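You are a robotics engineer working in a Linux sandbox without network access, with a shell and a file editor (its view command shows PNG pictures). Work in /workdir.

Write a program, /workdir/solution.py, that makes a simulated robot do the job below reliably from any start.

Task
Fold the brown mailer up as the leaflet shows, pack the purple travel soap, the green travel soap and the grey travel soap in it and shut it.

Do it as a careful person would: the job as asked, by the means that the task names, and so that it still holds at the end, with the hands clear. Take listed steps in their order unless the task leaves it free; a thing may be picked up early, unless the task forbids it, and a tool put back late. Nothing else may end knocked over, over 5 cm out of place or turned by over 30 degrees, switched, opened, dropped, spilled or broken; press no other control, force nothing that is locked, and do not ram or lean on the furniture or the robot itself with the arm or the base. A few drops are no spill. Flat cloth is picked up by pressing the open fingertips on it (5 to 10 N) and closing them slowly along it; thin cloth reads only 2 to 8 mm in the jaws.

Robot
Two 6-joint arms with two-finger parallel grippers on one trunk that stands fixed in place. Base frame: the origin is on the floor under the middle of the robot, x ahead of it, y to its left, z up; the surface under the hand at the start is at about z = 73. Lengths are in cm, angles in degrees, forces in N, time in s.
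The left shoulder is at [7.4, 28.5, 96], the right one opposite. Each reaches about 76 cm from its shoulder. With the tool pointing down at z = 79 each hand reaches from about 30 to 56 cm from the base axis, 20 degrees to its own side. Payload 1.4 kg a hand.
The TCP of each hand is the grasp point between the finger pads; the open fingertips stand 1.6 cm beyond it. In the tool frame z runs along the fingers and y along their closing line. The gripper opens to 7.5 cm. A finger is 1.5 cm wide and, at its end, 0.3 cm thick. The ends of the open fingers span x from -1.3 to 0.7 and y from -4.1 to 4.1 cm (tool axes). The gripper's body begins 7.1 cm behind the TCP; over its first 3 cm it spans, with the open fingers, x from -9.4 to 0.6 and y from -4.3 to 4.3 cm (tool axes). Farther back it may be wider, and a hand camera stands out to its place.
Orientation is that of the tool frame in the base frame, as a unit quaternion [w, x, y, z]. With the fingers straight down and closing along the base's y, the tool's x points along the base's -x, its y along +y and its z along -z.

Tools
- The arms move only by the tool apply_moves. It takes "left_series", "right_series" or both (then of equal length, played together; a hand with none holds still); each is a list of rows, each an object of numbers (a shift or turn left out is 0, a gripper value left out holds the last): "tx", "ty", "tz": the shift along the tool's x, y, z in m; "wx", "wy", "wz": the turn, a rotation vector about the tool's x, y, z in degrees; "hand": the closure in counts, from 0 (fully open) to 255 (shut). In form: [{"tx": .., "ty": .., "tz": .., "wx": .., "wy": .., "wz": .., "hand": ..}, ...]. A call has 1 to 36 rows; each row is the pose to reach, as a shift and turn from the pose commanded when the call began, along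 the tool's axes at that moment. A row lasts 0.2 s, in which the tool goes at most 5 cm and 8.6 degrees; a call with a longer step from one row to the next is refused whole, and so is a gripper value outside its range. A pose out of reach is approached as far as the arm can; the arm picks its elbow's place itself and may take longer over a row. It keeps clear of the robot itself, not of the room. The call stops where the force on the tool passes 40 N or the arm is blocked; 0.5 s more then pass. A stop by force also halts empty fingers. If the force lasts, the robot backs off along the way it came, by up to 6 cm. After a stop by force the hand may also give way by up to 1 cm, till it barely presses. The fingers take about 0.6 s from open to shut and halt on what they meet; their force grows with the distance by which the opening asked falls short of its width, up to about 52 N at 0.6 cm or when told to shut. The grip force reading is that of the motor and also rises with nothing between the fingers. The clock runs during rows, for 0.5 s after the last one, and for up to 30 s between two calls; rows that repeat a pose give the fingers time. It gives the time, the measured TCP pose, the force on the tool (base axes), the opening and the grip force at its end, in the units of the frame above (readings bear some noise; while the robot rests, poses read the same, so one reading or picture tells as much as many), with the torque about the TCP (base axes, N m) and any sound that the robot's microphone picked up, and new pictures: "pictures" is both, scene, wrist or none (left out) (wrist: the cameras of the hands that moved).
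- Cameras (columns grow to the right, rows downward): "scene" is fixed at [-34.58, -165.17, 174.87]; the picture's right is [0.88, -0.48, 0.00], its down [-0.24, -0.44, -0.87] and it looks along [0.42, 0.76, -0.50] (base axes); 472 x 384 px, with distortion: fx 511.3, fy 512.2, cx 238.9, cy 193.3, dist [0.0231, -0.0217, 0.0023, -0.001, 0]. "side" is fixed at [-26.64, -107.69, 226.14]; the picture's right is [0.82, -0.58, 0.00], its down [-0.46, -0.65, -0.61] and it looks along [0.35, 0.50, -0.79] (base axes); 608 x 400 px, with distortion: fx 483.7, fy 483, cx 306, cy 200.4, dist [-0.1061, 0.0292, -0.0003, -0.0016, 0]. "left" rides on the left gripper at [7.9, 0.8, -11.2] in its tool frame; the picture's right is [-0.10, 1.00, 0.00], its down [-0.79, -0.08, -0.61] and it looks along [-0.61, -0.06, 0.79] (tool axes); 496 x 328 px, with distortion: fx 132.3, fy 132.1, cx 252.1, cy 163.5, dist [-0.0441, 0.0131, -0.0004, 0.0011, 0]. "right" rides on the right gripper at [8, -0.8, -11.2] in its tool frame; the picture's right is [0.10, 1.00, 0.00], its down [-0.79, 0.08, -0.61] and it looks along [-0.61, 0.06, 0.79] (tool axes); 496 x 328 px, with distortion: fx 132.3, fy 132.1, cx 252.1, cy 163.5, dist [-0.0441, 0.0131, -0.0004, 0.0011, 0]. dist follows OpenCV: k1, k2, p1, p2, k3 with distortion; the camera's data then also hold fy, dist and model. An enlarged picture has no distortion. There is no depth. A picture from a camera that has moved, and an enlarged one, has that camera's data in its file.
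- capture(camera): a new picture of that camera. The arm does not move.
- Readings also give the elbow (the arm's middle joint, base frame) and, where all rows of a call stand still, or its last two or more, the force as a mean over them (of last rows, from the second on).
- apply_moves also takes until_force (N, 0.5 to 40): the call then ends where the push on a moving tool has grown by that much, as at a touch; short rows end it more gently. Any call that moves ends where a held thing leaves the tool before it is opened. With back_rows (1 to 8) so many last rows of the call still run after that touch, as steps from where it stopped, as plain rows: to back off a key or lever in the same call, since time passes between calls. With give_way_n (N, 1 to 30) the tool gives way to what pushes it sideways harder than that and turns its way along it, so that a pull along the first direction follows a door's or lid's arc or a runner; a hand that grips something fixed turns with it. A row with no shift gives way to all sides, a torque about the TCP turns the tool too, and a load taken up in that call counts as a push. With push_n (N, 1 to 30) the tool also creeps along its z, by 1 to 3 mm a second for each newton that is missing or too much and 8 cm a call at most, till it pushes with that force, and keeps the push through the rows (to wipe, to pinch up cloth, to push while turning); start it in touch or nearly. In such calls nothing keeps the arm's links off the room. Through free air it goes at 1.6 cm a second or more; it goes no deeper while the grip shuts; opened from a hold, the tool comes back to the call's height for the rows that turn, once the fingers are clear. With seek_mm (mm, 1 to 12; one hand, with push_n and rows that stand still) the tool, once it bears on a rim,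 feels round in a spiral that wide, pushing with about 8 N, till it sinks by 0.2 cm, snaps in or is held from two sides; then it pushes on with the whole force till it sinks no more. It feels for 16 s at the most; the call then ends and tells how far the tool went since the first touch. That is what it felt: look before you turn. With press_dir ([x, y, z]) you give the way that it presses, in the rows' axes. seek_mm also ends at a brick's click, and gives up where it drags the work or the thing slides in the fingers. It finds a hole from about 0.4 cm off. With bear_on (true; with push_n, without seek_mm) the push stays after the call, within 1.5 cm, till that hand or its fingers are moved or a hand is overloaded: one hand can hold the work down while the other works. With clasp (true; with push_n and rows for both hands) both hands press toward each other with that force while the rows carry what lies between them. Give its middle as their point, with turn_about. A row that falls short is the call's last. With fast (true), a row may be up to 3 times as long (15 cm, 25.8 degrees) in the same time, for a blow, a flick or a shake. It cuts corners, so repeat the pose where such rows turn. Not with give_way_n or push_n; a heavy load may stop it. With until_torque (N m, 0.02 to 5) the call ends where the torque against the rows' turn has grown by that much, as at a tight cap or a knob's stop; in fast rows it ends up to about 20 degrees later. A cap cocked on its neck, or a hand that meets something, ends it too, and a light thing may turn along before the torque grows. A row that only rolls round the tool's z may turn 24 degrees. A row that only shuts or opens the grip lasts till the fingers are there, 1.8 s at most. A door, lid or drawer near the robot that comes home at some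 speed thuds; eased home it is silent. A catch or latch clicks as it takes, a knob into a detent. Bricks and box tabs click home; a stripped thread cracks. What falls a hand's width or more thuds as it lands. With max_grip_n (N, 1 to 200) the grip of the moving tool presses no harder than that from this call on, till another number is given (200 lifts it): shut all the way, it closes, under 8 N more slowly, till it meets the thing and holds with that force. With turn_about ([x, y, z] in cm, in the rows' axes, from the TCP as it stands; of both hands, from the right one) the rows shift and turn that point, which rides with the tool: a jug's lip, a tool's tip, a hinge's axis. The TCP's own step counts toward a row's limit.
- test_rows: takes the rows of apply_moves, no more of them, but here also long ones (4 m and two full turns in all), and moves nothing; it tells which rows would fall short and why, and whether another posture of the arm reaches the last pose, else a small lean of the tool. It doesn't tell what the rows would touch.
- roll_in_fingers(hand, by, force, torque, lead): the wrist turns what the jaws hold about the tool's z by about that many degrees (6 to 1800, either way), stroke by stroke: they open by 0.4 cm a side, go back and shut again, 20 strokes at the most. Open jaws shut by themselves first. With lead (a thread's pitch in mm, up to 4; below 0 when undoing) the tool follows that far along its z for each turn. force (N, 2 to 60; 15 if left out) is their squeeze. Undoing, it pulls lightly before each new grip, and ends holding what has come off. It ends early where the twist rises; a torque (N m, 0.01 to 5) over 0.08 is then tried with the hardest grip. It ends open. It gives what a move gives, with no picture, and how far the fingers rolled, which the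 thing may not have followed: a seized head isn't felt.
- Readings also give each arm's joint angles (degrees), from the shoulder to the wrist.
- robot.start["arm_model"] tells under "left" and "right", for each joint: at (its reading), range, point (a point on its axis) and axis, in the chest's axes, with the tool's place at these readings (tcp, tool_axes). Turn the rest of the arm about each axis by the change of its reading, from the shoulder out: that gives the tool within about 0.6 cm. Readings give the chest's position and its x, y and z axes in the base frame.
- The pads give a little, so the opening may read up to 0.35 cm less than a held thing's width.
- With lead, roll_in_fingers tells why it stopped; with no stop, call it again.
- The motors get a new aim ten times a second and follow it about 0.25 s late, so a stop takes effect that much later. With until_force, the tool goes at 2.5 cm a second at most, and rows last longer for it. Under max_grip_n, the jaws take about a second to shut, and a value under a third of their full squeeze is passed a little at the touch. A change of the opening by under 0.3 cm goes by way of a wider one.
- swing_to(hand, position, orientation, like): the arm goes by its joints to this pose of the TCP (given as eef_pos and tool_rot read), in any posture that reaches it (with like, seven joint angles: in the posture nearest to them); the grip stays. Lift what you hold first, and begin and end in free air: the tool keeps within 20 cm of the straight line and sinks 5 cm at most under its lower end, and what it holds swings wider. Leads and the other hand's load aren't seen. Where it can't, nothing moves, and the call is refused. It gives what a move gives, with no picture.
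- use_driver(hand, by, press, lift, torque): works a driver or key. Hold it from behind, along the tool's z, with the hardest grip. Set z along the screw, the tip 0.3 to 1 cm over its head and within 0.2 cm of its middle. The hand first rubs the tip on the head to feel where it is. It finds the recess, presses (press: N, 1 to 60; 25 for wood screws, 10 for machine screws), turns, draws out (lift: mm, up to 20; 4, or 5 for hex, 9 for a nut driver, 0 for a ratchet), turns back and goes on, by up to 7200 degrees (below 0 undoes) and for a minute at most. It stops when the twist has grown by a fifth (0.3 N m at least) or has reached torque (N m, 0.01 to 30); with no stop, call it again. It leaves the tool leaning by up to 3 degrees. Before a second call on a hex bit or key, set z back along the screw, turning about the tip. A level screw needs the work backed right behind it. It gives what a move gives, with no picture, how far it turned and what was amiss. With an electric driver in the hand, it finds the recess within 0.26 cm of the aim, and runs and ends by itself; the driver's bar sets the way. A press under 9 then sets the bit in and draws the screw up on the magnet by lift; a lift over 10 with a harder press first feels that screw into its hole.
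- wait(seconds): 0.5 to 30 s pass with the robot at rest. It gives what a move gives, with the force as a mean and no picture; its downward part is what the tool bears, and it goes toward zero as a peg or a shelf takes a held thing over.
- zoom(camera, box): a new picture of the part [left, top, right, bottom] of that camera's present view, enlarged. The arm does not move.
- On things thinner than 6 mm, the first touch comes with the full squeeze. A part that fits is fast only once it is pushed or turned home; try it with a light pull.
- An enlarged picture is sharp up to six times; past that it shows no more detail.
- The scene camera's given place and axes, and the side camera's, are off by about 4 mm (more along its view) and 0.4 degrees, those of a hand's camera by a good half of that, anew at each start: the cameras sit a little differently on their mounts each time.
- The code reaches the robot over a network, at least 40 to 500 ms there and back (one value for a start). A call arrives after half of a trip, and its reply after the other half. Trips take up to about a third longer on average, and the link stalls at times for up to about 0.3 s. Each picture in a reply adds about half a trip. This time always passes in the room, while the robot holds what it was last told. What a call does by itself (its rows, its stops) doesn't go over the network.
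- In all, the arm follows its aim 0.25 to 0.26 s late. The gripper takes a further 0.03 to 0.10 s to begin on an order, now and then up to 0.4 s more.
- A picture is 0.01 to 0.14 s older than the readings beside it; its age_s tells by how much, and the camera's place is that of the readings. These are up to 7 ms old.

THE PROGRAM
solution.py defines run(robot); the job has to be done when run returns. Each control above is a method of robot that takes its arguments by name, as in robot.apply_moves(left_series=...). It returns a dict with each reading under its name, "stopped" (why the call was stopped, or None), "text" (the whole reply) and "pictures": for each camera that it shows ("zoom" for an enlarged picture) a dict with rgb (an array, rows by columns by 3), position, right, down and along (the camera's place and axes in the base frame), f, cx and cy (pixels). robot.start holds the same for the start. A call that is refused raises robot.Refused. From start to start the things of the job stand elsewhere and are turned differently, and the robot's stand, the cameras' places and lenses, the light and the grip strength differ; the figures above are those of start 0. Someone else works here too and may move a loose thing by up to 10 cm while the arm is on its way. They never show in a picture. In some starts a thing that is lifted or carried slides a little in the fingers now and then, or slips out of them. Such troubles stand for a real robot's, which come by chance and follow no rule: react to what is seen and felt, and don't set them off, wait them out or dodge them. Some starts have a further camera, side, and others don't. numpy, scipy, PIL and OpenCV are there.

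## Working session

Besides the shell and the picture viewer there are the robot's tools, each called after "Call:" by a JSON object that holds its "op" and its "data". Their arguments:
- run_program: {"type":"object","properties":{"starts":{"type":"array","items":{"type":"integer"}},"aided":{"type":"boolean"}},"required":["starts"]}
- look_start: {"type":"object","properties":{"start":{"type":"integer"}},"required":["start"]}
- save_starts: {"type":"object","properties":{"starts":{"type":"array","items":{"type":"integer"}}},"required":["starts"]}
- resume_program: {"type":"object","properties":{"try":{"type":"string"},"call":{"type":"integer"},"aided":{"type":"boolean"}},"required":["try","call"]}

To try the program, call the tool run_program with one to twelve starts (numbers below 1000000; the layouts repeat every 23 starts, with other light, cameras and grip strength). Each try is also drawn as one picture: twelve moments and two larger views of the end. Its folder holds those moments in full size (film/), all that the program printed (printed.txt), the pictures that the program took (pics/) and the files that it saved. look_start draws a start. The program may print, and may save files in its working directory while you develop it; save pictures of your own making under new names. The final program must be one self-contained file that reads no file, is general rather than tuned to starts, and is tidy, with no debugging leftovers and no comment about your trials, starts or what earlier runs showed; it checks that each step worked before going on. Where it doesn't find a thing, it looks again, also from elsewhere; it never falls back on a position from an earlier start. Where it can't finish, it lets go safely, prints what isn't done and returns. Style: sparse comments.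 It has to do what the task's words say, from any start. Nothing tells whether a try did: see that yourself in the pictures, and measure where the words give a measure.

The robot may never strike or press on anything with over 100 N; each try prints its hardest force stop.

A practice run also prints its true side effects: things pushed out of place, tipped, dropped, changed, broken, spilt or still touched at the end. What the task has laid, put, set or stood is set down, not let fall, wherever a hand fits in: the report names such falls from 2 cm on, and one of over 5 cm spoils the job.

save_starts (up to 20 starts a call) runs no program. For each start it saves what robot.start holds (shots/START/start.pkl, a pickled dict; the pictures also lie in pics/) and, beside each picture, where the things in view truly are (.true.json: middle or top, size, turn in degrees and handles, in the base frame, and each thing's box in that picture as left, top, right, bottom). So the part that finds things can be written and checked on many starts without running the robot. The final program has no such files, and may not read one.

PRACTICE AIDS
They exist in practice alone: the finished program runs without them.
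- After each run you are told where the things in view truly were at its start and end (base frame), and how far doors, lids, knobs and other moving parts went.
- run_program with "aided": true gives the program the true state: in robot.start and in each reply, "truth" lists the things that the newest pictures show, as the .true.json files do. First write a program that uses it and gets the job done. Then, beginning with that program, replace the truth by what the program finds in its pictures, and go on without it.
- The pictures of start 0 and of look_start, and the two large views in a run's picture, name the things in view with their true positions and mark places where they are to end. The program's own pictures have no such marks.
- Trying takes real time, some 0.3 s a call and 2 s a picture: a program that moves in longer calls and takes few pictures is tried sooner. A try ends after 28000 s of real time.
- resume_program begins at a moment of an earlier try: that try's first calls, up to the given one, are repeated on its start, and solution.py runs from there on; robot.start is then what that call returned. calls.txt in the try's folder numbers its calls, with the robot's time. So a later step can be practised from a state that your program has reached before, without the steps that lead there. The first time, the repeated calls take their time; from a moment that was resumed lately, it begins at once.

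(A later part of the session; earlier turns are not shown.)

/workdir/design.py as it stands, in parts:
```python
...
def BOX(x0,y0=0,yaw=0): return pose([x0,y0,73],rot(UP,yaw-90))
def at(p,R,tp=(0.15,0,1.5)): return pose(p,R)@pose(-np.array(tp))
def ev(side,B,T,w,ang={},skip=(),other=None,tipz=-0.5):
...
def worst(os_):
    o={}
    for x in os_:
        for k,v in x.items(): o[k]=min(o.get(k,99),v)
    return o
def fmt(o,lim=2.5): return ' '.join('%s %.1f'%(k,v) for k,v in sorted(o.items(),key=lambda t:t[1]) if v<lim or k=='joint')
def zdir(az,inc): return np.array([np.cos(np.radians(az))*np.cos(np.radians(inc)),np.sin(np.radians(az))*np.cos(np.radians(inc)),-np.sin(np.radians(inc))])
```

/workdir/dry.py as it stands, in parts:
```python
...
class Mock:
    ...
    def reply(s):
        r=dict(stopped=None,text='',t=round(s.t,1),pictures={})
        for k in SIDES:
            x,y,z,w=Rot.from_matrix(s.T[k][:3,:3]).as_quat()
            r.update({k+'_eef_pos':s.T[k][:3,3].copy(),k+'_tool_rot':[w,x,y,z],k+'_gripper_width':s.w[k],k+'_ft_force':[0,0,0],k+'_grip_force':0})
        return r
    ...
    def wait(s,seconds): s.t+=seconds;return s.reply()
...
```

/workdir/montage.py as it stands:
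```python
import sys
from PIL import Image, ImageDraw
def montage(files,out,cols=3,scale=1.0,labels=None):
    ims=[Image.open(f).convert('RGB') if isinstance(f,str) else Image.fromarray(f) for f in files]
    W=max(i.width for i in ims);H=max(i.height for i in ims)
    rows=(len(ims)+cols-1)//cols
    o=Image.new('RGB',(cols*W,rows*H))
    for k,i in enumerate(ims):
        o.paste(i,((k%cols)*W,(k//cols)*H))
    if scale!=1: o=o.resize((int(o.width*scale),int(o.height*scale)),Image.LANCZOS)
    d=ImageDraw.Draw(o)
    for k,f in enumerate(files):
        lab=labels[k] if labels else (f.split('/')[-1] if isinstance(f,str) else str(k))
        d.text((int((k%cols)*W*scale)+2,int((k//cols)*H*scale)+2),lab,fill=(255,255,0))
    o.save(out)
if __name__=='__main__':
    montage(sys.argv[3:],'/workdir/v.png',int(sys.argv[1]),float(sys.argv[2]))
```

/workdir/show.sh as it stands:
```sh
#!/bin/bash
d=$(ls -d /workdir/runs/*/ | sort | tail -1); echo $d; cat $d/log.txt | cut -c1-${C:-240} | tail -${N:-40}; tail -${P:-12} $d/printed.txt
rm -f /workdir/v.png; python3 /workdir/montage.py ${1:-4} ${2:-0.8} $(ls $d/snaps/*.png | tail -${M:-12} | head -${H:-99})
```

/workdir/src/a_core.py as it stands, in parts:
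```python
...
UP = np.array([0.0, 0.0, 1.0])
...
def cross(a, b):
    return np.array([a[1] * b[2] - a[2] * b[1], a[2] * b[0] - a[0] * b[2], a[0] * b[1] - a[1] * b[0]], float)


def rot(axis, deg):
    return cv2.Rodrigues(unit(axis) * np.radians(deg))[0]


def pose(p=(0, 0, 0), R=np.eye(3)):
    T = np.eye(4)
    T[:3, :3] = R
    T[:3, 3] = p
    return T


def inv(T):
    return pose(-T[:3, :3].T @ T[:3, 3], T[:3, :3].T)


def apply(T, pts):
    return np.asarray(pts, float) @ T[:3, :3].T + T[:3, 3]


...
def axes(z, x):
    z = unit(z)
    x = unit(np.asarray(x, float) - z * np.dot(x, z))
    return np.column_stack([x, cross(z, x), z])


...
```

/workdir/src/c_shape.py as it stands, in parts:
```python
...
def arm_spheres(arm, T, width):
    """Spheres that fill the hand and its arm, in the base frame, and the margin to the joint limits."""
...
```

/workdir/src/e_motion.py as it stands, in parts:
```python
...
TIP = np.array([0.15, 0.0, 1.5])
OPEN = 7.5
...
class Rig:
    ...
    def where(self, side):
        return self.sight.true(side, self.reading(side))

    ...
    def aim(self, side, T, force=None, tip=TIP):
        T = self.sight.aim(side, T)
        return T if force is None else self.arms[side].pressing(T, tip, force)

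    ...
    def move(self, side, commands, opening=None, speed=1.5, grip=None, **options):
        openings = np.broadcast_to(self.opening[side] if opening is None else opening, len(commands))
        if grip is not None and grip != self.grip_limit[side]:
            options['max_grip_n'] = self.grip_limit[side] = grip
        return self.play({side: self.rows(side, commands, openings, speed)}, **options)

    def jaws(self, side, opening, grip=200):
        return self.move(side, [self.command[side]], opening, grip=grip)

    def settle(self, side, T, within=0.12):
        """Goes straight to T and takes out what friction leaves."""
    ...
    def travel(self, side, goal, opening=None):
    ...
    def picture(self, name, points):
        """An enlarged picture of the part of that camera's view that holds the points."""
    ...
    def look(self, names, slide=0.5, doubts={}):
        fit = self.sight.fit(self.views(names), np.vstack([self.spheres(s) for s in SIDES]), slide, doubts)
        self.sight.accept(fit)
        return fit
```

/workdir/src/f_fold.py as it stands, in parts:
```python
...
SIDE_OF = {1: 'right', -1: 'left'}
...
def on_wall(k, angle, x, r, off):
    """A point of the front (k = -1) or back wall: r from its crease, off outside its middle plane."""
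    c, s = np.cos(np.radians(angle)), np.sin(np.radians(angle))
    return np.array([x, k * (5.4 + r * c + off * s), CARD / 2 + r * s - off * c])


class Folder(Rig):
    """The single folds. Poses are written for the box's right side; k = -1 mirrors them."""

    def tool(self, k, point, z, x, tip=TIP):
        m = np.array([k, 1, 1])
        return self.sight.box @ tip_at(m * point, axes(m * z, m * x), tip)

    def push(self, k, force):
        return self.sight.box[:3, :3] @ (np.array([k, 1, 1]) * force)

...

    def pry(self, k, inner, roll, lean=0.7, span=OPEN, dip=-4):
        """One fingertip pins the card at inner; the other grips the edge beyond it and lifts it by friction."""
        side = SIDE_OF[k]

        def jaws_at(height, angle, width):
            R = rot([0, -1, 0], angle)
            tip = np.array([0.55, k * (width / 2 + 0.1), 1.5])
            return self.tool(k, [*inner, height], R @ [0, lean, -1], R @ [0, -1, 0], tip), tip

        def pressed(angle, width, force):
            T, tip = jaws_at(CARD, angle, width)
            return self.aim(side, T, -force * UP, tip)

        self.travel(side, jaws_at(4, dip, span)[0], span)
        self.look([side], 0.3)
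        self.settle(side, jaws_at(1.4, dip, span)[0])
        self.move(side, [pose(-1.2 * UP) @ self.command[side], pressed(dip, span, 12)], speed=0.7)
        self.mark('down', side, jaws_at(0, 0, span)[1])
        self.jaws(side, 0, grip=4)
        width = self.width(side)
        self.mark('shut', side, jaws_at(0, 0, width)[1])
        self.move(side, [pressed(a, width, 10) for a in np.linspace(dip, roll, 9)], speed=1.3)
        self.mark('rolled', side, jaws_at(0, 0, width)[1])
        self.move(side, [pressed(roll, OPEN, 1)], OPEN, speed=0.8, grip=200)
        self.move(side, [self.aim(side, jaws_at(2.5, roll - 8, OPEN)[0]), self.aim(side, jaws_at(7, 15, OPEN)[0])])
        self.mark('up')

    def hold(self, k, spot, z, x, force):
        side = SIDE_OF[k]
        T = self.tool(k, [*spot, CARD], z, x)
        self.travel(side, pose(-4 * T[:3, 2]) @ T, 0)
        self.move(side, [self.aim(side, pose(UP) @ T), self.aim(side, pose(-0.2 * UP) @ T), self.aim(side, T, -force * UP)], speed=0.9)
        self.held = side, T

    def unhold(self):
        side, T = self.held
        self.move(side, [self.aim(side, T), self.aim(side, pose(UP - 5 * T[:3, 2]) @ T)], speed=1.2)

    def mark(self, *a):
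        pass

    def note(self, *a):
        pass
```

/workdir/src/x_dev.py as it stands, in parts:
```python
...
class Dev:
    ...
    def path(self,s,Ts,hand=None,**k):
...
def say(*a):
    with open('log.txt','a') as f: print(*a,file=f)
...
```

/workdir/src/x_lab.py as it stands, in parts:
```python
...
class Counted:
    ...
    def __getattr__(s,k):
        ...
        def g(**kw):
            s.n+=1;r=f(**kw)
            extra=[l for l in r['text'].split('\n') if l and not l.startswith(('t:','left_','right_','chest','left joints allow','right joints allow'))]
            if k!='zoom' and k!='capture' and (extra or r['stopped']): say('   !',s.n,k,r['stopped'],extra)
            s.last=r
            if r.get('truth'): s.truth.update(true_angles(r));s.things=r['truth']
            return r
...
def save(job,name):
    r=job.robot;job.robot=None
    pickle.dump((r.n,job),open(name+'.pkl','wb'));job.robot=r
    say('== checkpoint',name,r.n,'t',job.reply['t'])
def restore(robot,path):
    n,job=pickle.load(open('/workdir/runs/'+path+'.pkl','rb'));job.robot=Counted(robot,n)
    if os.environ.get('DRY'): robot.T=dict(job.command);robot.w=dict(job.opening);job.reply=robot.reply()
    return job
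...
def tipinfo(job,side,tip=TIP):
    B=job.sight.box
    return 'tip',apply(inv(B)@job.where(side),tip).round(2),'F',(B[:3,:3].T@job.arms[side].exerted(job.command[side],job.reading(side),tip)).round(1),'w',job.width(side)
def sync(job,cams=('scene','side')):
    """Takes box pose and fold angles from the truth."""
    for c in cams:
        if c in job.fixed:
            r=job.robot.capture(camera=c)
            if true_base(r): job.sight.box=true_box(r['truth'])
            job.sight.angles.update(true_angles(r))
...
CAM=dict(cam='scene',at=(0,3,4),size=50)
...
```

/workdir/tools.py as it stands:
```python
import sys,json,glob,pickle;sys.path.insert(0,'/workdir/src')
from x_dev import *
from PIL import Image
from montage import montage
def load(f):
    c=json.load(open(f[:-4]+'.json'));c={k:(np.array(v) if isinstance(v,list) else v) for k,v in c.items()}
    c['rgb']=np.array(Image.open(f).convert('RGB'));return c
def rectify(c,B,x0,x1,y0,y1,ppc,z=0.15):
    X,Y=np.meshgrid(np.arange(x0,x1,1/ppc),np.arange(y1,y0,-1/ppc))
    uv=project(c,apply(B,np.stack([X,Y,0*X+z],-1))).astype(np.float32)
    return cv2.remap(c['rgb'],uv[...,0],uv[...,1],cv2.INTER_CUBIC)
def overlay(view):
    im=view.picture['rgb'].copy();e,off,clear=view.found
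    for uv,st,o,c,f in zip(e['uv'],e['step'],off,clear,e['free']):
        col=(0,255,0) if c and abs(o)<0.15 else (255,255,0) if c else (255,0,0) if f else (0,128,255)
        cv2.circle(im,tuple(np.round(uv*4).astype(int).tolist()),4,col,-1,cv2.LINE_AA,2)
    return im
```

```bash
cd /workdir; cat > g4.py <<'EOF'
from design import *
from f_fold import on_wall
def M(k,p,z,x,tp=(0.15,0,1.5)):
    m=np.array([k,1,1]);return at(m*np.array(p),axes(m*np.array(z),m*np.array(x)),tp)
print('holder back')
out=[]
for zx in (-0.3,-0.6,-0.9,-1.3):
  for zy in (0.2,0.5,0.8):
    for x in ([1,0,0],[1,-.5,0],[1,.5,0],[-1,0,0]):
        T=M(-1,[2,-3,.3],[zx,zy,-1],x)
        o=worst([ev('left',BOX(x0,-3),T,0) for x0 in (33,41)])
        lid=0
        while lid>-90 and min(v for k,v in ev('left',BOX(41,-3),T,0,dict(back=148,lid=lid)).items() if k in('lid','tuck','wingL','wingR'))<0: lid-=3
        if min(o.values())>0.7: out.append((lid,zx,zy,x,fmt(o)))
for o in sorted(out,reverse=True)[:6]: print(o)
_,zx,zy,x,_=sorted(out,reverse=True)[0]
H=M(-1,[2,-3,.3],[-0.9,0.5,-1],[1,0,0])
for wall,k,x0s,H,base in (('back',1,(33,41),H,{}),('front',-1,(44,),M(-1,[3,3,.3],[-1,0.25,-1],[1,0,0]),dict(back=88,lid=-10))):
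  if k<0: print(fmt(ev('left',BOX(44),H,0,{**base,'front':148})))
  for a in (0,20,50,90,120,148):
    res=[]
    ear='ear_%sR'%wall[0]
    for az in range(120,241,15):
      for inc in (25,35,45,55):
        for cam in ([0,-1,0],[0,1,0],[0,-1,1],[0,0,1],[0,1,1]):
            p=[11,k*10,0.3] if a==0 else on_wall(k,a,8.5 if a<30 else 6.5,5.3,0.6)
            T=at(p,axes(zdir(az,inc),cam))
            ang={**base,wall:a,ear:60 if a<30 else 25}
            if k>0: ang['lid']=-35 if a>140 else -5 if a>30 else 0
            o=worst([ev('right',BOX(x0,-3),T,0,ang,skip=(wall,ear),other=arm_spheres(A['left'],BOX(x0,-3)@H,0)[0]) for x0 in x0s])
            res.append((round(sum(min(v,1.5)-1.5 for v in o.values()),1),az,inc,cam,fmt(o,1.5)))
    res.sort(reverse=True)
    print(wall,a)
    for r in res[:4]: print('    ',r)
EOF
python3 g4.py | sed 's/np.float64//g'
```

```text
holder back
(-39, -0.3, 0.8, [1, -0.5, 0], 'table 1.4 shelf 2.0 joint 9.4')
(-42, -0.6, 0.8, [1, -0.5, 0], 'table 1.2 shelf 2.1 joint 7.1')
(-45, -0.3, 0.5, [1, 0.5, 0], 'table 1.7 shelf 2.3 joint 9.5')
(-45, -0.9, 0.8, [1, -0.5, 0], 'table 0.8 shelf 2.3 joint 5.7')
(-48, -0.3, 0.5, [1, 0, 0], 'table 1.7 joint 10.0')
(-48, -0.6, 0.5, [1, 0, 0], 'table 1.4 joint 7.5')
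back 0
     ((-1.1), 180, 35, [0, -1, 0], 'ear_bR 0.9 table 1.0 joint 2.8')
     ((-1.2), 180, 25, [0, -1, 0], 'table 0.5 ear_bR 1.3 joint 2.3')
     ((-1.2), 165, 35, [0, -1, 0], 'ear_bR 0.9 table 0.9 joint 7.2')
     ((-1.2), 165, 25, [0, -1, 0], 'table 0.6 ear_bR 1.2 joint 5.3')
back 20
     ((-3.5), 120, 55, [0, -1, 0], 'ear_bR 0.2 lid 0.6 wingR 0.8 back 0.8 joint 9.7')
     ((-3.6), 120, 45, [0, -1, 1], 'ear_bR -1.0 back 0.5 lid 1.4 joint 5.5')
     ((-4.0), 120, 45, [0, -1, 0], 'ear_bR -0.5 back 0.6 lid 0.8 wingR 1.1 joint 7.7')
     ((-4.1), 135, 45, [0, -1, 1], 'ear_bR -1.1 back 0.4 lid 1.2 wingR 1.4 joint 7.5')
back 50
     ((-3.5), 120, 45, [0, -1, 0], 'lid -0.1 back 0.4 wingR 0.7 joint 7.5')
     ((-3.8), 120, 55, [0, -1, 0], 'lid -0.4 back 0.2 wingR 0.8 joint 9.6')
     ((-3.8), 120, 35, [0, -1, 0], 'lid 0.1 back 0.4 wingR 0.6 ear_bR 1.1 joint 5.8')
     ((-3.8), 120, 25, [0, -1, 0], 'back 0.4 lid 0.4 ear_bR 0.7 wingR 0.7 joint 1.9')
back 90
     ((-3.9), 195, 35, [0, -1, 0], 'back 0.3 lid 0.4 wingR 0.6 ear_bR 0.7 joint 1.7')
     ((-4.3), 195, 55, [0, -1, 0], 'lid 0.2 back 0.2 wingR 0.2 ear_bR 1.1 joint 2.7')
     ((-4.4), 210, 55, [0, -1, 1], 'joint 0.1 back 0.4 lid 0.4 wingR 0.7 ear_bR 1.4')
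     ((-4.5), 195, 25, [0, -1, 0], 'back 0.4 lid 0.6 joint 0.6 wingR 0.7 ear_bR 0.7')
back 120
     ((-0.6), 210, 55, [0, 0, 1], 'lid 1.1 back 1.3 joint 4.3')
     ((-0.6), 210, 55, [0, -1, 1], 'lid 1.1 back 1.2 joint 2.3')
     ((-0.6), 210, 55, [0, -1, 0], 'lid 1.1 back 1.3 joint 1.8')
     ((-0.8), 210, 45, [0, 0, 1], 'back 1.2 lid 1.2 ear_bR 1.3 joint 3.0')
back 148
     ((-0.1), 225, 55, [0, 0, 1], 'lid 1.4 joint 2.5')
     ((-0.2), 210, 55, [0, -1, 1], 'lid 1.3 joint 4.0')
     ((-0.2), 210, 55, [0, -1, 0], 'lid 1.3 joint 3.5')
     ((-0.2), 210, 45, [0, -1, 1], 'lid 1.3 joint 2.9')
front -0.6 wingL 0.3 lid 0.4 back 0.5 ear_bL 0.6 tuck 0.7 table 1.2 ear_fL 1.5 joint 10.9
front 0
     ((-1.1), 180, 35, [0, -1, 0], 'ear_fR 0.9 table 1.0 joint 6.6')
     ((-1.2), 180, 25, [0, -1, 0], 'table 0.5 ear_fR 1.3 joint 4.6')
     ((-1.2), 165, 35, [0, -1, 0], 'ear_fR 0.9 table 0.9 joint 7.3')
     ((-1.2), 165, 25, [0, -1, 0], 'table 0.6 ear_fR 1.2 joint 5.2')
front 20
     ((-2.8), 120, 55, [0, -1, 0], 'front -0.1 ear_fR 0.2 joint 5.1')
     ((-3.3), 135, 55, [0, -1, 0], 'ear_fR -0.3 front -0.0 joint 5.5')
     ((-3.4), 195, 55, [0, -1, 1], 'ear_fR -0.9 front 0.5 joint 10.6')
     ((-3.5), 180, 25, [0, -1, 0], 'ear_fR -0.6 front 0.1 joint 4.7')
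front 50
     ((-1.9), 120, 55, [0, -1, 0], 'front -0.4 joint 6.3')
     ((-2.0), 120, 45, [0, -1, 0], 'front -0.3 ear_fR 1.3 joint 4.2')
     ((-2.1), 135, 55, [0, -1, 0], 'front -0.3 ear_fR 1.2 joint 6.6')
     ((-2.5), 180, 55, [0, -1, 0], 'front -0.3 ear_fR 0.8 joint 10.9')
front 90
     ((-1.3), 120, 45, [0, -1, 0], 'front 0.2 ear_fR 1.5 joint 5.7')
     ((-1.4), 120, 55, [0, -1, 0], 'front 0.1 joint 7.8')
     ((-1.8), 135, 55, [0, -1, 0], 'front -0.1 ear_fR 1.4 joint 8.2')
     ((-1.8), 120, 35, [0, -1, 0], 'front 0.2 ear_fR 1.0 joint 3.9')
front 120
     ((-0.2), 120, 25, [0, -1, 0], 'front 1.3 ear_fR 1.5 joint 1.8')
     ((-0.3), 120, 35, [0, -1, 0], 'front 1.2 joint 5.1')
     ((-0.4), 120, 45, [0, -1, 0], 'front 1.1 joint 6.8')
     ((-0.5), 120, 55, [0, -1, 0], 'front 1.0 joint 9.0')
front 148
     (0.0, 135, 55, [0, -1, 0], 'joint 10.4')
     (0.0, 135, 45, [0, -1, 0], 'joint 8.5')
     (0.0, 120, 55, [0, -1, 1], 'joint 8.8')
     (0.0, 120, 55, [0, -1, 0], 'joint 9.8')
```

```bash
cd /workdir; python3 - <<'EOF'
s=open('src/f_fold.py').read()
s=s.replace('''class Folder(Rig):''','''def slant(azimuth, dip):
    a, d = np.radians([azimuth, dip])
    return np.array([np.cos(a) * np.cos(d), np.sin(a) * np.cos(d), -np.sin(d)])


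class Folder(Rig):''')
s=s.replace('''    def mark(self, *a):''','''    def tip_in_box(self, side, tip=TIP):
        return apply(inv(self.sight.box) @ self.where(side), tip)

    def raise_wall(self, k, peak):
        """Slides the right fingertips under the bent ear and the wall, and presses the wall over to the peak angle."""
        stops = [0, 20, 50, 90, 120, 150]
        azimuths = [175, 170, 175, 190, 200, 205] if k > 0 else [175, 175, 165, 145, 135, 135]

        def rod(angle, point, force=0.0):
            z = slant(np.interp(angle, stops, azimuths), np.interp(angle, stops, [35, 35, 35, 38, 46, 52]))
            normal = on_wall(k, angle, 0, 0, 0) - on_wall(k, angle, 0, 0, 1)
            return self.aim('right', self.tool(1, point, z, [0, -1, 0]), self.push(1, force * normal))

        def arc(angle):
            x, off = np.interp(angle, [15, 40, 70], [9, 7.5, 6.5]), np.interp(angle, [15, 50], [0.9, 0.6])
            return rod(angle, on_wall(k, angle, x, 5.3, off), np.interp(angle, [15, 60, 150], [1, 2, 4]))

        def reached():
            _, y, z = self.tip_in_box('right') * [1, k, 1] - [0, 5.4, CARD / 2]
            return np.degrees(np.arctan2(z, y) + np.arcsin(0.6 / np.hypot(y, z)))

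        self.travel('right', self.tool(1, [17, k * 9.5, 3], slant(175, 35), [0, -1, 0]), 0)
        self.look(['right'], 0.3)
        self.move('right', [rod(0, [16.5, k * 9.5, 0.1]), rod(0, [16.3, k * 9.5, -0.2])], speed=1)
        self.mark('touch', 'right')
        self.move('right', [rod(0, [13, k * 9.7, 0]), rod(0, [11, k * 10.2, 0.3])], speed=0.7)
        self.mark('under', 'right')
        self.move('right', [rod(0, [10.5, k * 10.4, 1]), arc(20), arc(30), arc(40)], speed=0.7)
        self.mark('40', 'right')
        self.move('right', [arc(a) for a in range(50, 91, 10)], speed=1)
        self.mark('90', 'right')
        self.move('right', [arc(a) for a in range(100, 121, 10)], speed=1)
        self.mark('120', 'right')
        asked = peak - 10
        self.move('right', [arc(a) for a in np.linspace(125, asked, 4)], speed=1)
        for _ in range(5):
            self.note('reached', reached())
            if reached() > peak - 1.5:
                break
            asked += 0.9 * (peak - reached())
            self.move('right', [arc(asked)], speed=0.7)
        self.mark('peak', 'right')
        self.wait(12)
        self.mark('held', 'right')
        self.move('right', [arc(a) for a in np.linspace(asked, 100, 7)] + [rod(a, on_wall(k, a, 8, 5.3, 0.8)) for a in (85, 72)], speed=1.2)
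        self.move('right', [rod(72, on_wall(k, 72, 18, 9, 1.5))])
        self.mark('free')

    def mark(self, *a):''')
open('src/f_fold.py','w').write(s)
EOF
cat > solution.py <<'EOF'
import sys
sys.path.insert(0,'/workdir/src')
from x_lab import *
def run(robot):
    j=restore(robot,'031_start14/pried');S=j.sight
    CAM.update(at=(4,4,5),size=45)
    j.hold(-1,(2,-3),[-0.6,0.7,-1],[1,-0.3,0],18)
    j.raise_wall(1,148);j.unhold();sync(j);j.mark('done')
    save(j,'back')
EOF
python3 dry.py 14
```

```text
   ! 138 apply_moves None ['MARGIN right -4.8 [ -3.  86.  14.  93.  37. -12.]']
== checkpoint back 143 t 45.8
robot time 46 cpu 0
```

Call:
{"op": "resume_program", "data": {"try": "031_start14", "call": 116, "aided": true}}

```text
start 14: the program ran to its end; ended at 217 s after 27 calls; force stops 0; side effects: none; picture: runs/032_start14/film.png
truly, at the start (base frame, cm): brown mailer middle [46.9, -2.9, 73.1], turned -85.0 degrees; travel soap middle [42.4, 25.9, 73.9], turned 11.0 degrees; brown mailer inside top [47.3, -2.8, 73.3], turned -85.0 degrees; travel soap middle [54.5, 37.3, 73.9], turned 102.0 degrees; travel soap middle [49.8, -45.8, 73.9], turned -98.0 degrees; brown mailer left front ear middle [36.9, 8.7, 73.1], turned to -0.0 degrees (shut 90.0, open 0.0); brown mailer left wall top middle [45.2, 15.0, 73.1], turned to 0.0 degrees (shut 90.0, open 0.0); brown mailer left inner wall middle [44.9, 19.0, 73.1], turned to 0.0 degrees (shut 90.0, open 0.0); brown mailer left outer wall middle [45.6, 11.1, 73.1], turned to -0.0 degrees (shut 90.0, open 0.0); brown mailer front wall middle [37.9, -3.7, 73.1], turned to -0.0 degrees (shut 90.0, open 0.0); brown mailer right front ear middle [39.1, -16.0, 73.1], turned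 to -0.0 degrees (shut 90.0, open 0.0); brown mailer left back ear middle [54.6, 10.3, 73.1], turned to 0.0 degrees (shut 90.0, open 0.0); brown mailer right outer wall middle [48.1, -16.8, 73.1], turned to -0.0 degrees (shut 90.0, open 0.0); brown mailer right wall top middle [48.5, -20.8, 73.1], turned to 0.0 degrees (shut 90.0, open 0.0); brown mailer right inner wall middle [48.8, -24.7, 73.1], turned to 0.0 degrees (shut 90.0, open 0.0); brown mailer back wall middle [55.9, -2.0, 73.1], turned to -0.0 degrees (shut 90.0, open 0.0)
truly, at the end (base frame, cm): brown mailer middle [42.0, -0.6, 73.1], turned -84.0 degrees; travel soap middle [42.0, 46.9, 73.9], turned 11.0 degrees; brown mailer inside top [42.4, -0.6, 73.3], turned -84.0 degrees; travel soap middle [54.5, 37.3, 73.9], turned 102.0 degrees; travel soap middle [49.8, -45.8, 73.9], turned -98.0 degrees; brown mailer front wall middle [33.0, -1.6, 73.2], turned to 1.0 degrees (shut 90.0, open 0.0); brown mailer left front ear middle [31.8, 10.7, 73.2], turned to 0.1 degrees (shut 90.0, open 0.0); brown mailer right back ear middle [52.1, -10.9, 75.2], turned to 57.8 degrees (shut 90.0, open 0.0); brown mailer right inner wall middle [44.3, -22.3, 74.3], turned to 18.5 degrees (shut 90.0, open 0.0); brown mailer right wall top middle [43.9, -18.5, 73.2], turned to -1.1 degrees (shut 90.0, open 0.0); brown mailer left outer wall middle [40.5, 13.3, 73.2], turned to 0.3 degrees (shut 90.0, open 0.0); brown mailer right outer wall middle [43.5, -14.6, 73.2], turned to 0.2 degrees (shut 90.0, open 0.0); brown mailer right lid wing middle [61.0, -10.6, 73.2], turned to 0.2 degrees (shut 90.0, open 0.0); brown mailer left wall top middle [40.1, 17.2, 73.2], turned to -1.3 degrees (shut 90.0, open 0.0); brown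 mailer back wall middle [51.0, 0.3, 73.2], turned to 0.2 degrees (shut 90.0, open 0.0); brown mailer left back ear middle [49.6, 12.6, 73.2], turned to 0.1 degrees (shut 90.0, open 0.0)
truly, parts that move: brown mailer left front ear turns from 90 (shut) to 0 (open) degrees: -0 at the start, -0 to 0.1 on the way, 0.1 at the end; brown mailer left wall top turns from 90 (shut) to 0 (open) degrees: 0 at the start, -5.1 to 2.8 on the way, -1.3 at the end; brown mailer left inner wall turns from 90 (shut) to 0 (open) degrees: 0 at the start, -0.1 to 49.5 on the way, 17.4 at the end; brown mailer left outer wall turns from 90 (shut) to 0 (open) degrees: -0 at the start, -1.1 to 0.3 on the way, 0.3 at the end; brown mailer front wall turns from 90 (shut) to 0 (open) degrees: -0 at the start, -0 to 1.1 on the way, 1 at the end; brown mailer right front ear turns from 90 (shut) to 0 (open) degrees: -0 at the start, -0 to 0.2 on the way, 0.2 at the end; brown mailer left back ear turns from 90 (shut) to 0 (open) degrees: 0 at the start, 0 to 0.1 on the way, 0.1 at the end; brown mailer right outer wall turns from 90 (shut) to 0 (open) degrees: -0 at the start, -1 to 0.2 on the way, 0.2 at the end
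```

```bash
cd /workdir; N=60 ./show.sh 5
```

```text
/workdir/runs/032_start14/
# 124 touch ([41.8, -1.0], 73.1, -87.0, 0) {'ear_bR': 11, 'topR': -1, 'innerR': 18, 'topL': -1}
      tip [16.55  9.48  0.05] F [-0.9  0.1 -0.5] w 0.0
# 126 under ([41.8, -1.0], 73.1, -87.0, 0) {'ear_bR': 40, 'topR': -1, 'innerR': 18, 'topL': -1}
      tip [11.64 10.24  0.15] F [-2.1  0.7 -0.9] w 0.0
# 128 40 ([42.0, -0.8], 73.2, -85.0, 1) {'ear_bR': 55, 'front': 1, 'back': 7, 'topR': -1, 'lid': -1, 'innerR': 18, 'topL': -1}
      tip [ 9.77 10.71  1.19] F [-4.5 -2.3  2.2] w 0.0
# 130 90 ([42.0, -0.6], 73.1, -84.0, 0) {'front': 1, 'ear_bR': 58, 'topR': -1, 'innerR': 18, 'topL': -1}
      tip [6.8  4.9  5.09] F [-0.8 -0.2  1.3] w 0.0
# 132 120 ([42.0, -0.6], 73.1, -84.0, 0) {'front': 1, 'ear_bR': 58, 'topR': -1, 'innerR': 18, 'topL': -1}
      tip [6.86 1.9  4.3 ] F [-0.2 -0.5 -0.3] w 0.0
      reached 158.02863712613888
# 134 peak ([42.0, -0.6], 73.1, -84.0, 0) {'front': 1, 'ear_bR': 58, 'topR': -1, 'innerR': 18, 'topL': -1}
      tip [7.17 0.46 2.79] F [-0.3 -0.2 -0.2] w 0.0
# 136 held ([42.0, -0.6], 73.1, -84.0, 0) {'front': 1, 'ear_bR': 58, 'topR': -1, 'innerR': 18, 'topL': -1}
      tip [7.14 0.42 2.79] F [-0.2 -0.1  0. ] w 0.0
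   ! 138 apply_moves None ['right hand out of reach, approached as far as the arm can: row 8 (row 8: joint 4 at its end (1 is at the shoulder); short by 1.5 cm and 0.0 degrees)']
# 139 free ([42.0, -0.6], 73.1, -84.0, 0) {'front': 1, 'ear_bR': 58, 'innerR': 18, 'topR': -1, 'topL': -1}
# 143 done ([42.0, -0.6], 73.1, -84.0, 0) {'front': 1, 'ear_bR': 58, 'innerR': 18, 'topR': -1, 'topL': -1}
== checkpoint back 143 t 216.6
```

View /workdir/v.png

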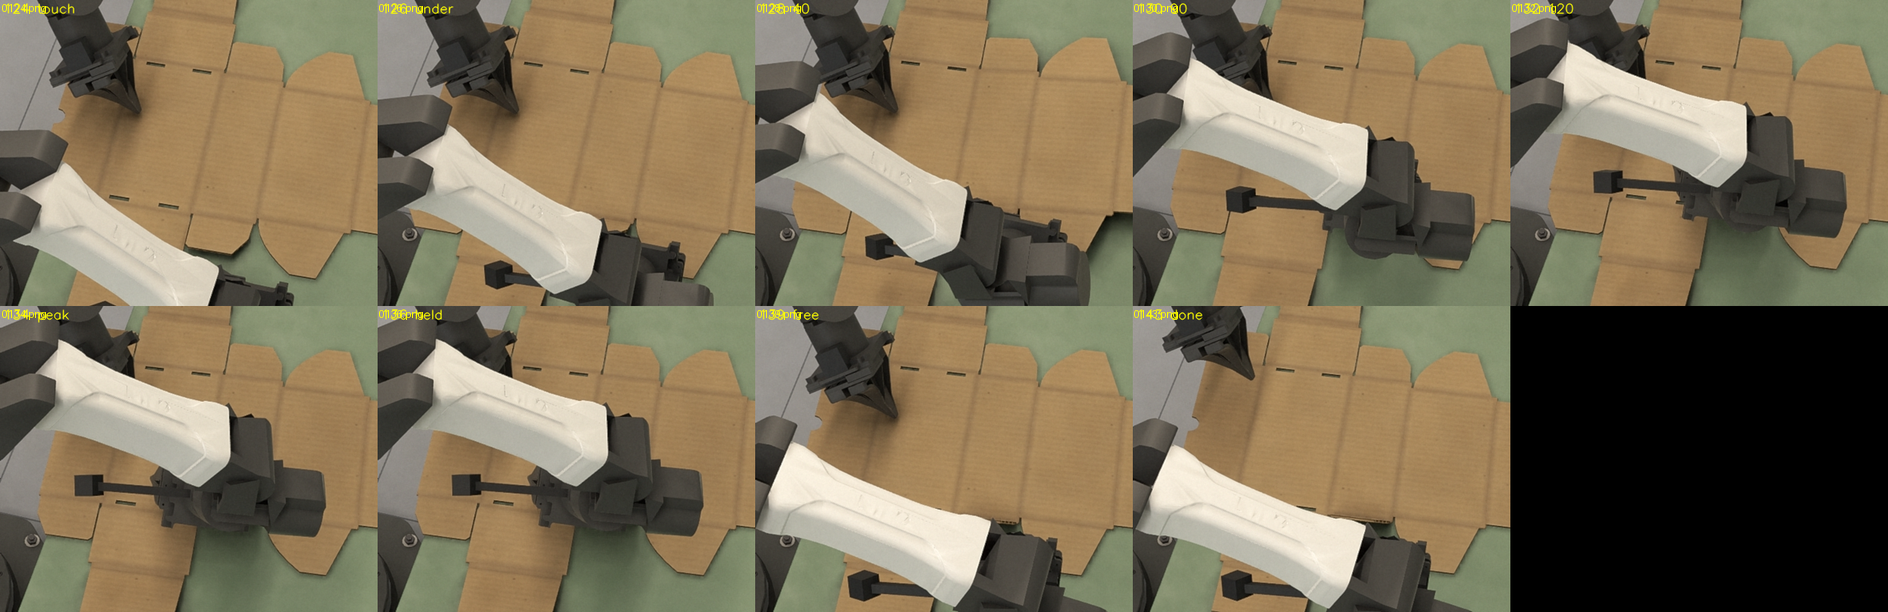

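```bash
cd /workdir; python3 - <<'EOF'
s=open('src/f_fold.py').read()
a=s.index('    def pry(');b=s.index('    def hold(')
s=s[:a]+'''    def pry(self, k, inner, out, camera, lean, roll, squeeze=4, force=12):
        """One fingertip pins the card at inner; the other grips the edge beyond it and lifts it by friction."""
        side = SIDE_OF[k]
        hand = k * np.sign(cross(UP, camera) @ out)

        def jaws_at(height, angle, width):
            R = rot(cross(out, UP), angle)
            tip = np.array([0.55, hand * (width / 2 + 0.1), 1.5])
            return self.tool(k, [*inner, height], R @ (-UP - lean * np.array(camera)), R @ camera, tip), tip

        def pressed(angle, width, force):
            T, tip = jaws_at(CARD, angle, width)
            return self.aim(side, T, -force * UP, tip)

        self.travel(side, jaws_at(4, -3, OPEN)[0], OPEN)
        self.look([side], 0.3)
        self.settle(side, jaws_at(1.3, -3, OPEN)[0])
        self.move(side, [pose(-1.1 * UP) @ self.command[side], pressed(-3.5, OPEN, force)], speed=0.7)
        self.mark('down', side, jaws_at(0, 0, OPEN)[1])
        self.jaws(side, 0, grip=squeeze)
        width = self.width(side)
        self.mark('shut', side, jaws_at(0, 0, width)[1])
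        self.move(side, [pressed(a, width, force - 2) for a in np.linspace(-3, roll, 9)], speed=1.3)
        self.mark('rolled', side, jaws_at(0, 0, width)[1])
        self.move(side, [pressed(roll, OPEN, 1)], OPEN, speed=0.8, grip=200)
        self.move(side, [self.aim(side, jaws_at(2.5, roll - 8, OPEN)[0]), self.aim(side, jaws_at(7, 15, OPEN)[0])])
        self.mark('up')

'''+s[b:]
s=s.replace('''rod(0, [13, k * 9.7, 0]), rod(0, [11, k * 10.2, 0.3])], speed=0.7)''','''rod(0, [13, k * 10.3, 0.2]), rod(0, [9, k * 10.6, 0.3], 0)], speed=0.7)''')
s=s.replace("rod(0, [16.5, k * 9.5, 0.1]), rod(0, [16.3, k * 9.5, -0.2])","rod(0, [16.5, k * 10, 0.3])")
s=s.replace("[rod(0, [10.5, k * 10.4, 1]), arc(20), arc(30), arc(40)]","[arc(20), arc(30), arc(40)]")
s=s.replace("np.interp(angle, [15, 40, 70], [9, 7.5, 6.5])","np.interp(angle, [15, 40, 70], [8, 7, 6.5])").replace("[35, 35, 35, 38, 46, 52]","[28, 30, 35, 38, 46, 52]")
s=s.replace("on_wall(k, 72, 18, 9, 1.5)","on_wall(k, 72, 17, 8, 0.8)")
open('src/f_fold.py','w').write(s)
EOF
cat > solution.py <<'EOF'
import sys
sys.path.insert(0,'/workdir/src')
from x_lab import *
def run(robot):
    j=restore(robot,'031_start14/dragged');S=j.sight
    CAM.update(at=(8,4,3),size=36,cam='side')
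    j.pry(1,(11.8,5.1),[0,1,0],[1,0,0],0.3,50,5,14);sync(j)
    j.pry(1,(7,-5.25),[0,-1,0],[1,0,0],0.9,50,5,14);sync(j)
    save(j,'pried')
    CAM.update(at=(4,4,5),size=45)
    j.hold(-1,(2,-3),[-0.6,0.7,-1],[1,-0.3,0],18)
    j.raise_wall(1,148);j.unhold();sync(j);j.mark('done')
    save(j,'back')
EOF
python3 dry.py 14
```

```text
== checkpoint pried 95 t 31.1
== checkpoint back 121 t 74.8
robot time 75 cpu 1
```

Call:
{"op": "resume_program", "data": {"try": "031_start14", "call": 66, "aided": true}}

```text
start 14: the program ran to its end; ended at 194 s after 60 calls; force stops 1, the hardest at 40 N; side effects: none; picture: runs/033_start14/film.png
truly, at the start (base frame, cm): brown mailer middle [46.9, -2.9, 73.1], turned -85.0 degrees; travel soap middle [42.4, 25.9, 73.9], turned 11.0 degrees; brown mailer inside top [47.3, -2.8, 73.3], turned -85.0 degrees; travel soap middle [54.5, 37.3, 73.9], turned 102.0 degrees; travel soap middle [49.8, -45.8, 73.9], turned -98.0 degrees; brown mailer left front ear middle [36.9, 8.7, 73.1], turned to -0.0 degrees (shut 90.0, open 0.0); brown mailer left wall top middle [45.2, 15.0, 73.1], turned to 0.0 degrees (shut 90.0, open 0.0); brown mailer left inner wall middle [44.9, 19.0, 73.1], turned to 0.0 degrees (shut 90.0, open 0.0); brown mailer left outer wall middle [45.6, 11.1, 73.1], turned to -0.0 degrees (shut 90.0, open 0.0); brown mailer front wall middle [37.9, -3.7, 73.1], turned to -0.0 degrees (shut 90.0, open 0.0); brown mailer right front ear middle [39.1, -16.0, 73.1], turned to -0.0 degrees (shut 90.0, open 0.0); brown mailer left back ear middle [54.6, 10.3, 73.1], turned to 0.0 degrees (shut 90.0, open 0.0); brown mailer right outer wall middle [48.1, -16.8, 73.1], turned to -0.0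 degrees (shut 90.0, open 0.0); brown mailer right wall top middle [48.5, -20.8, 73.1], turned to 0.0 degrees (shut 90.0, open 0.0); brown mailer right inner wall middle [48.8, -24.7, 73.1], turned to 0.0 degrees (shut 90.0, open 0.0); brown mailer back wall middle [55.9, -2.0, 73.1], turned to -0.0 degrees (shut 90.0, open 0.0)
truly, at the end (base frame, cm): brown mailer middle [41.3, 0.6, 73.1], turned -80.0 degrees; travel soap middle [42.0, 46.9, 73.9], turned 11.0 degrees; brown mailer inside top [41.6, 0.6, 73.3], turned -80.0 degrees; travel soap middle [54.5, 37.3, 73.9], turned 102.0 degrees; travel soap middle [49.8, -45.8, 73.9], turned -98.0 degrees; brown mailer right inner wall middle [45.1, -21.0, 73.2], turned to -0.0 degrees (shut 90.0, open 0.0); brown mailer right wall top middle [44.4, -17.2, 73.2], turned to 0.2 degrees (shut 90.0, open 0.0); brown mailer right outer wall middle [43.7, -13.2, 73.2], turned to 0.0 degrees (shut 90.0, open 0.0); brown mailer right back ear middle [52.2, -10.1, 73.2], turned to 0.1 degrees (shut 90.0, open 0.0); brown mailer front wall middle [32.4, -1.0, 73.2], turned to 0.3 degrees (shut 90.0, open 0.0); brown mailer right lid wing middle [60.9, -8.0, 73.2], turned to 0.0 degrees (shut 90.0, open 0.0); brown mailer right front ear middle [34.6, -13.2, 73.2], turned to 0.2 degrees (shut 90.0, open 0.0); brown mailer back wall middle [50.2, 2.1, 73.2], turned to 0.0 degrees (shut 90.0, open 0.0); brown mailer left front ear middle [30.3, 11.2, 73.2], turned to 0.1 degrees (shut 90.0, open 0.0); brown mailer left outer wall middle [38.8, 14.3, 73.1], turned to -0.0 degrees (shut 90.0, open 0.0); brown mailer left back ear middle [47.9, 14.3, 73.2], turned to 0.2 degrees (shut 90.0, open 0.0)
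truly, parts that move: brown mailer left front ear turns from 90 (shut) to 0 (open) degrees: -0 at the start, -0 to 0.1 on the way, 0.1 at the end; brown mailer left wall top turns from 90 (shut) to 0 (open) degrees: 0 at the start, 0 to 0.2 on the way, 0.1 at the end; brown mailer left inner wall turns from 90 (shut) to 0 (open) degrees: 0 at the start, -0.1 to 0 on the way, -0.1 at the end; brown mailer left outer wall turns from 90 (shut) to 0 (open) degrees: -0 at the start, -0 to 0.1 on the way, -0 at the end; brown mailer front wall turns from 90 (shut) to 0 (open) degrees: -0 at the start, -0 to 0.3 on the way, 0.3 at the end; brown mailer right front ear turns from 90 (shut) to 0 (open) degrees: -0 at the start, -0 to 0.2 on the way, 0.2 at the end; brown mailer left back ear turns from 90 (shut) to 0 (open) degrees: 0 at the start, 0 to 0.2 on the way, 0.2 at the end; brown mailer right outer wall turns from 90 (shut) to 0 (open) degrees: -0 at the start, -0 to 0.1 on the way, 0 at the end
```

```bash
cd /workdir; N=60 M=15 ./show.sh 5 0.6
```

```text
/workdir/runs/033_start14/
# 75 down ([41.1, -0.3], 73.2, -87.0, 0) {}
      tip [12.14  5.2   0.25] F [ -0.5  -0.2 -13.6] w 7.44
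# 77 shut ([41.1, -0.3], 73.2, -87.0, 0) {}
      tip [12.11  5.88  0.16] F [ -0.4  -0.2 -13.4] w 6.7
# 79 rolled ([41.2, -0.4], 73.1, -86.0, 0) {}
      tip [12.14  3.98 -1.05] F [ 0.5 -1.5 -8.5] w 2.28
# 82 up ([40.8, -0.2], 73.1, -88.0, 0) {}
# 91 down ([40.8, -0.2], 73.2, -88.0, 0) {}
      tip [ 7.36 -5.45  0.09] F [ -0.7   0.2 -14.2] w 7.46
# 93 shut ([40.8, -0.2], 73.2, -88.0, 0) {}
      tip [ 7.42 -5.61  0.12] F [ -1.    0.1 -15.1] w 7.06
# 95 rolled ([40.7, -0.3], 73.2, -88.0, 0) {}
      tip [ 7.06 -4.74 -0.71] F [ 0.7 -0.  -8.1] w 4.49
# 98 up ([40.5, -0.4], 73.2, -88.0, 0) {}
== checkpoint pried 100 t 143.8
# 107 touch ([40.7, -0.6], 73.1, -88.0, 0) {}
      tip [16.51  9.93  0.4 ] F [ 0.1 -0.2  0.4] w 0.0
   ! 108 apply_moves stopped in row 12 (left hand): the force on the tool passed its limit at 40 N (the readings are from after the stop); the commanded pose is now the measured one ['stops so far: 1, the hardest at 40 N', 'stopped in row 1
# 109 under ([41.2, 0.4], 73.2, -81.0, 0) {}
      tip [12.89 12.4   0.23] F [0. 0. 0.] w 0.0
   ! 110 apply_moves None ['stops so far: 1, the hardest at 40 N']
# 111 40 ([41.3, 0.6], 73.1, -80.0, 0) {}
      tip [6.87 8.97 3.23] F [-0.9  0.7 -1. ] w 0.0
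   ! 112 apply_moves None ['stops so far: 1, the hardest at 40 N']
# 113 90 ([41.3, 0.6], 73.1, -80.0, 0) {}
      tip [6.56 4.51 5.82] F [-1.2  0.  -1.6] w 0.0
   ! 114 apply_moves None ['stops so far: 1, the hardest at 40 N']
# 115 120 ([41.2, 0.6], 73.1, -80.0, 0) {}
      tip [6.9  1.58 4.74] F [-1.1  0.1 -2. ] w 0.0
   ! 116 apply_moves None ['stops so far: 1, the hardest at 40 N']
      reached 156.4251501650332
# 117 peak ([41.2, 0.6], 73.1, -80.0, 0) {}
      tip [7.21 0.14 3.1 ] F [-0.9  0.4 -1.8] w 0.0
   ! 118 wait None ['stops so far: 1, the hardest at 40 N']
# 119 held ([41.2, 0.6], 73.1, -80.0, 0) {}
      tip [7.18 0.08 3.08] F [-0.8  0.4 -1.7] w 0.0
   ! 120 apply_moves None ['stops so far: 1, the hardest at 40 N']
   ! 121 apply_moves None ['stops so far: 1, the hardest at 40 N']
# 122 free ([41.3, 0.6], 73.1, -80.0, 0) {}
   ! 123 apply_moves None ['stops so far: 1, the hardest at 40 N']
# 126 done ([41.3, 0.6], 73.1, -80.0, 0) {}
== checkpoint back 126 t 193.7
```

View /workdir/v.png

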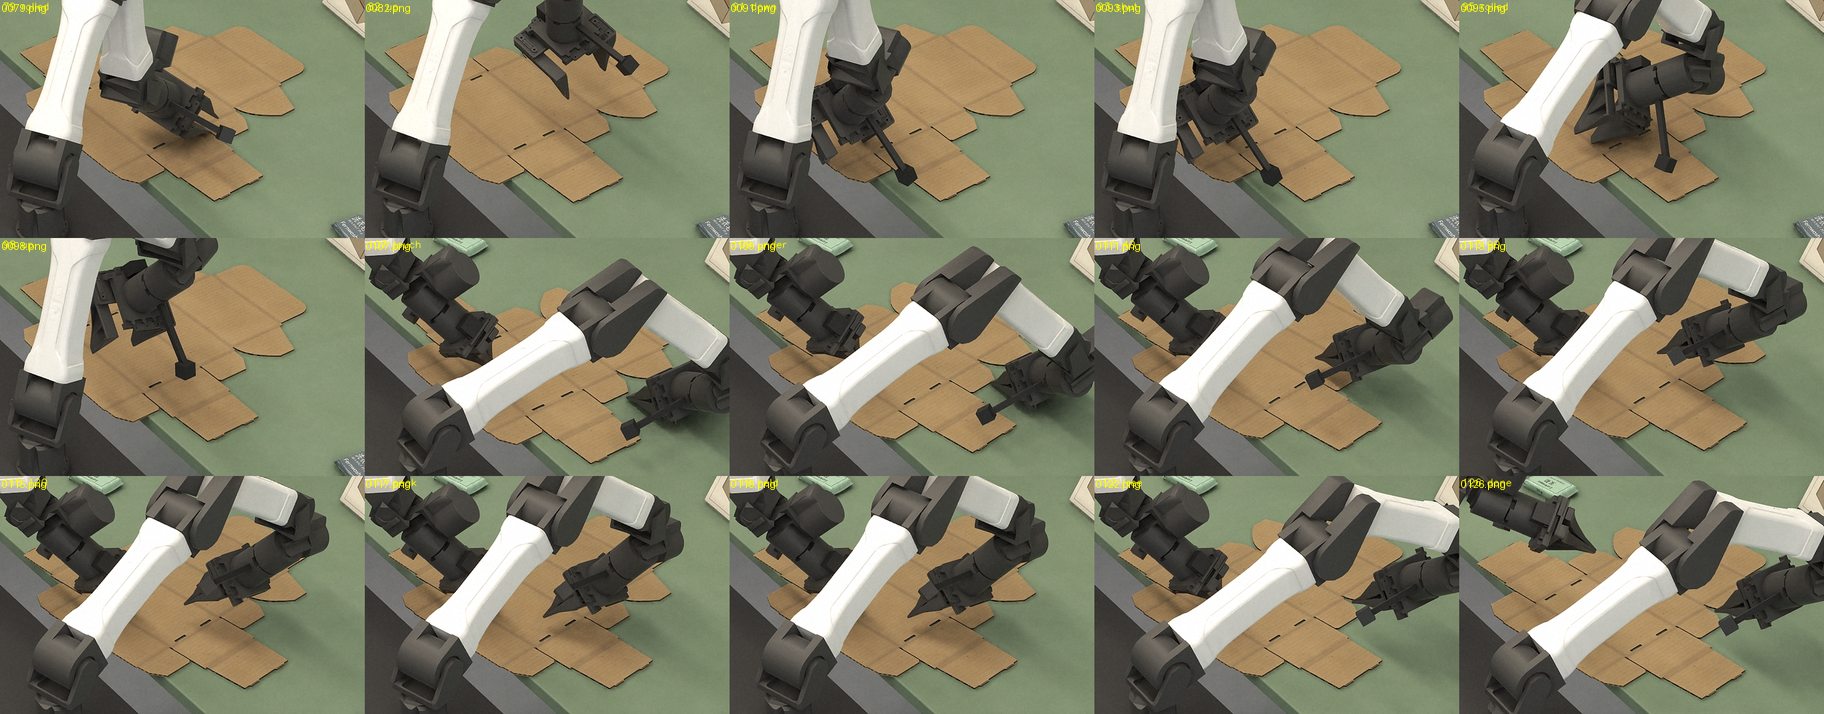

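```bash
cd /workdir; python3 - <<'EOF'
s=open('src/x_lab.py').read()
s=s.replace("(('t:','left_'","(('t:','stops so far','left_'")
s+='''
def closeup(job,side,tag,tip,size=9,keys=None):
    r=job.robot;r.truth={}
    P=apply(job.where(side),np.array(tip)+np.array([[1,0,0],[-1,0,0],[0,1,0],[0,-1,0]])*size*0.2)
    v=job.picture(side,P);os.makedirs('snaps',exist_ok=True)
    im=v.picture['rgb'].copy();im=(255*(im/255.)**.7).astype(np.uint8);cv2.putText(im,'%s'%(tag),(4,36),0,0.7,(255,255,0),2,cv2.LINE_AA)
    cv2.imwrite('snaps/%04d.png'%r.n,im[...,::-1])
    say('#',r.n,tag,{k:round(v) for k,v in r.truth.items() if abs(v)>0.6 and (not keys or k in keys)},*tipinfo(job,side,tip),job.reply[side+'_grip_force'])
'''
open('src/x_lab.py','w').write(s)
EOF
cat > solution.py <<'EOF'
import sys
sys.path.insert(0,'/workdir/src')
from x_lab import *
def pry(self,k,inner,out,camera,lean,roll,squeeze=4,force=12):
        side = SIDE_OF[k]
        hand = k * np.sign(cross(UP, camera) @ out)
        def jaws_at(height, angle, width):
            R = rot(cross(out, UP), angle)
            tip = np.array([0.55, hand * (width / 2 + 0.1), 1.5])
            return self.tool(k, [*inner, height], R @ (-UP - lean * np.array(camera)), R @ camera, tip), tip
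        def pressed(angle, width, force):
            T, tip = jaws_at(CARD, angle, width)
            return self.aim(side, T, -force * UP, tip)
        def cu(tag): closeup(self,side,tag,[0.55,-hand*self.width(side)/2,1.5],keys=('front','back','ear_bR'))
        self.travel(side, jaws_at(4, -3, OPEN)[0], OPEN)
        self.look([side], 0.3)
        self.settle(side, jaws_at(1.3, -3, OPEN)[0])
        self.move(side, [pose(-1.1 * UP) @ self.command[side], pressed(-3.5, OPEN, force)], speed=0.7)
        cu('down')
        self.jaws(side, 0, grip=squeeze)
        width = self.width(side)
        cu('shut')
        for a in (4,12,24,40):
            self.move(side, [pressed(a, width, force - 2)], speed=1.3);cu(a)
        self.move(side, [pressed(a, OPEN, 1)], OPEN, speed=0.8, grip=200)
        self.move(side, [self.aim(side, jaws_at(2.5, a - 8, OPEN)[0]), self.aim(side, jaws_at(7, 15, OPEN)[0])])
def run(robot):
    j=restore(robot,'031_start14/dragged');S=j.sight
    pry(j,1,(11.8,5.1),[0,1,0],[1,0,0],0.0,50,5,14);sync(j)
    pry(j,1,(7,-5.25),[0,-1,0],[1,0,0],0.9,50,5,14);sync(j)
    pry(j,1,(7,-5.25),[0,-1,0],[1,0,0],0.7,50,8,16);sync(j)
EOF
python3 dry.py 14
```

```text
robot time 49 cpu 1
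```

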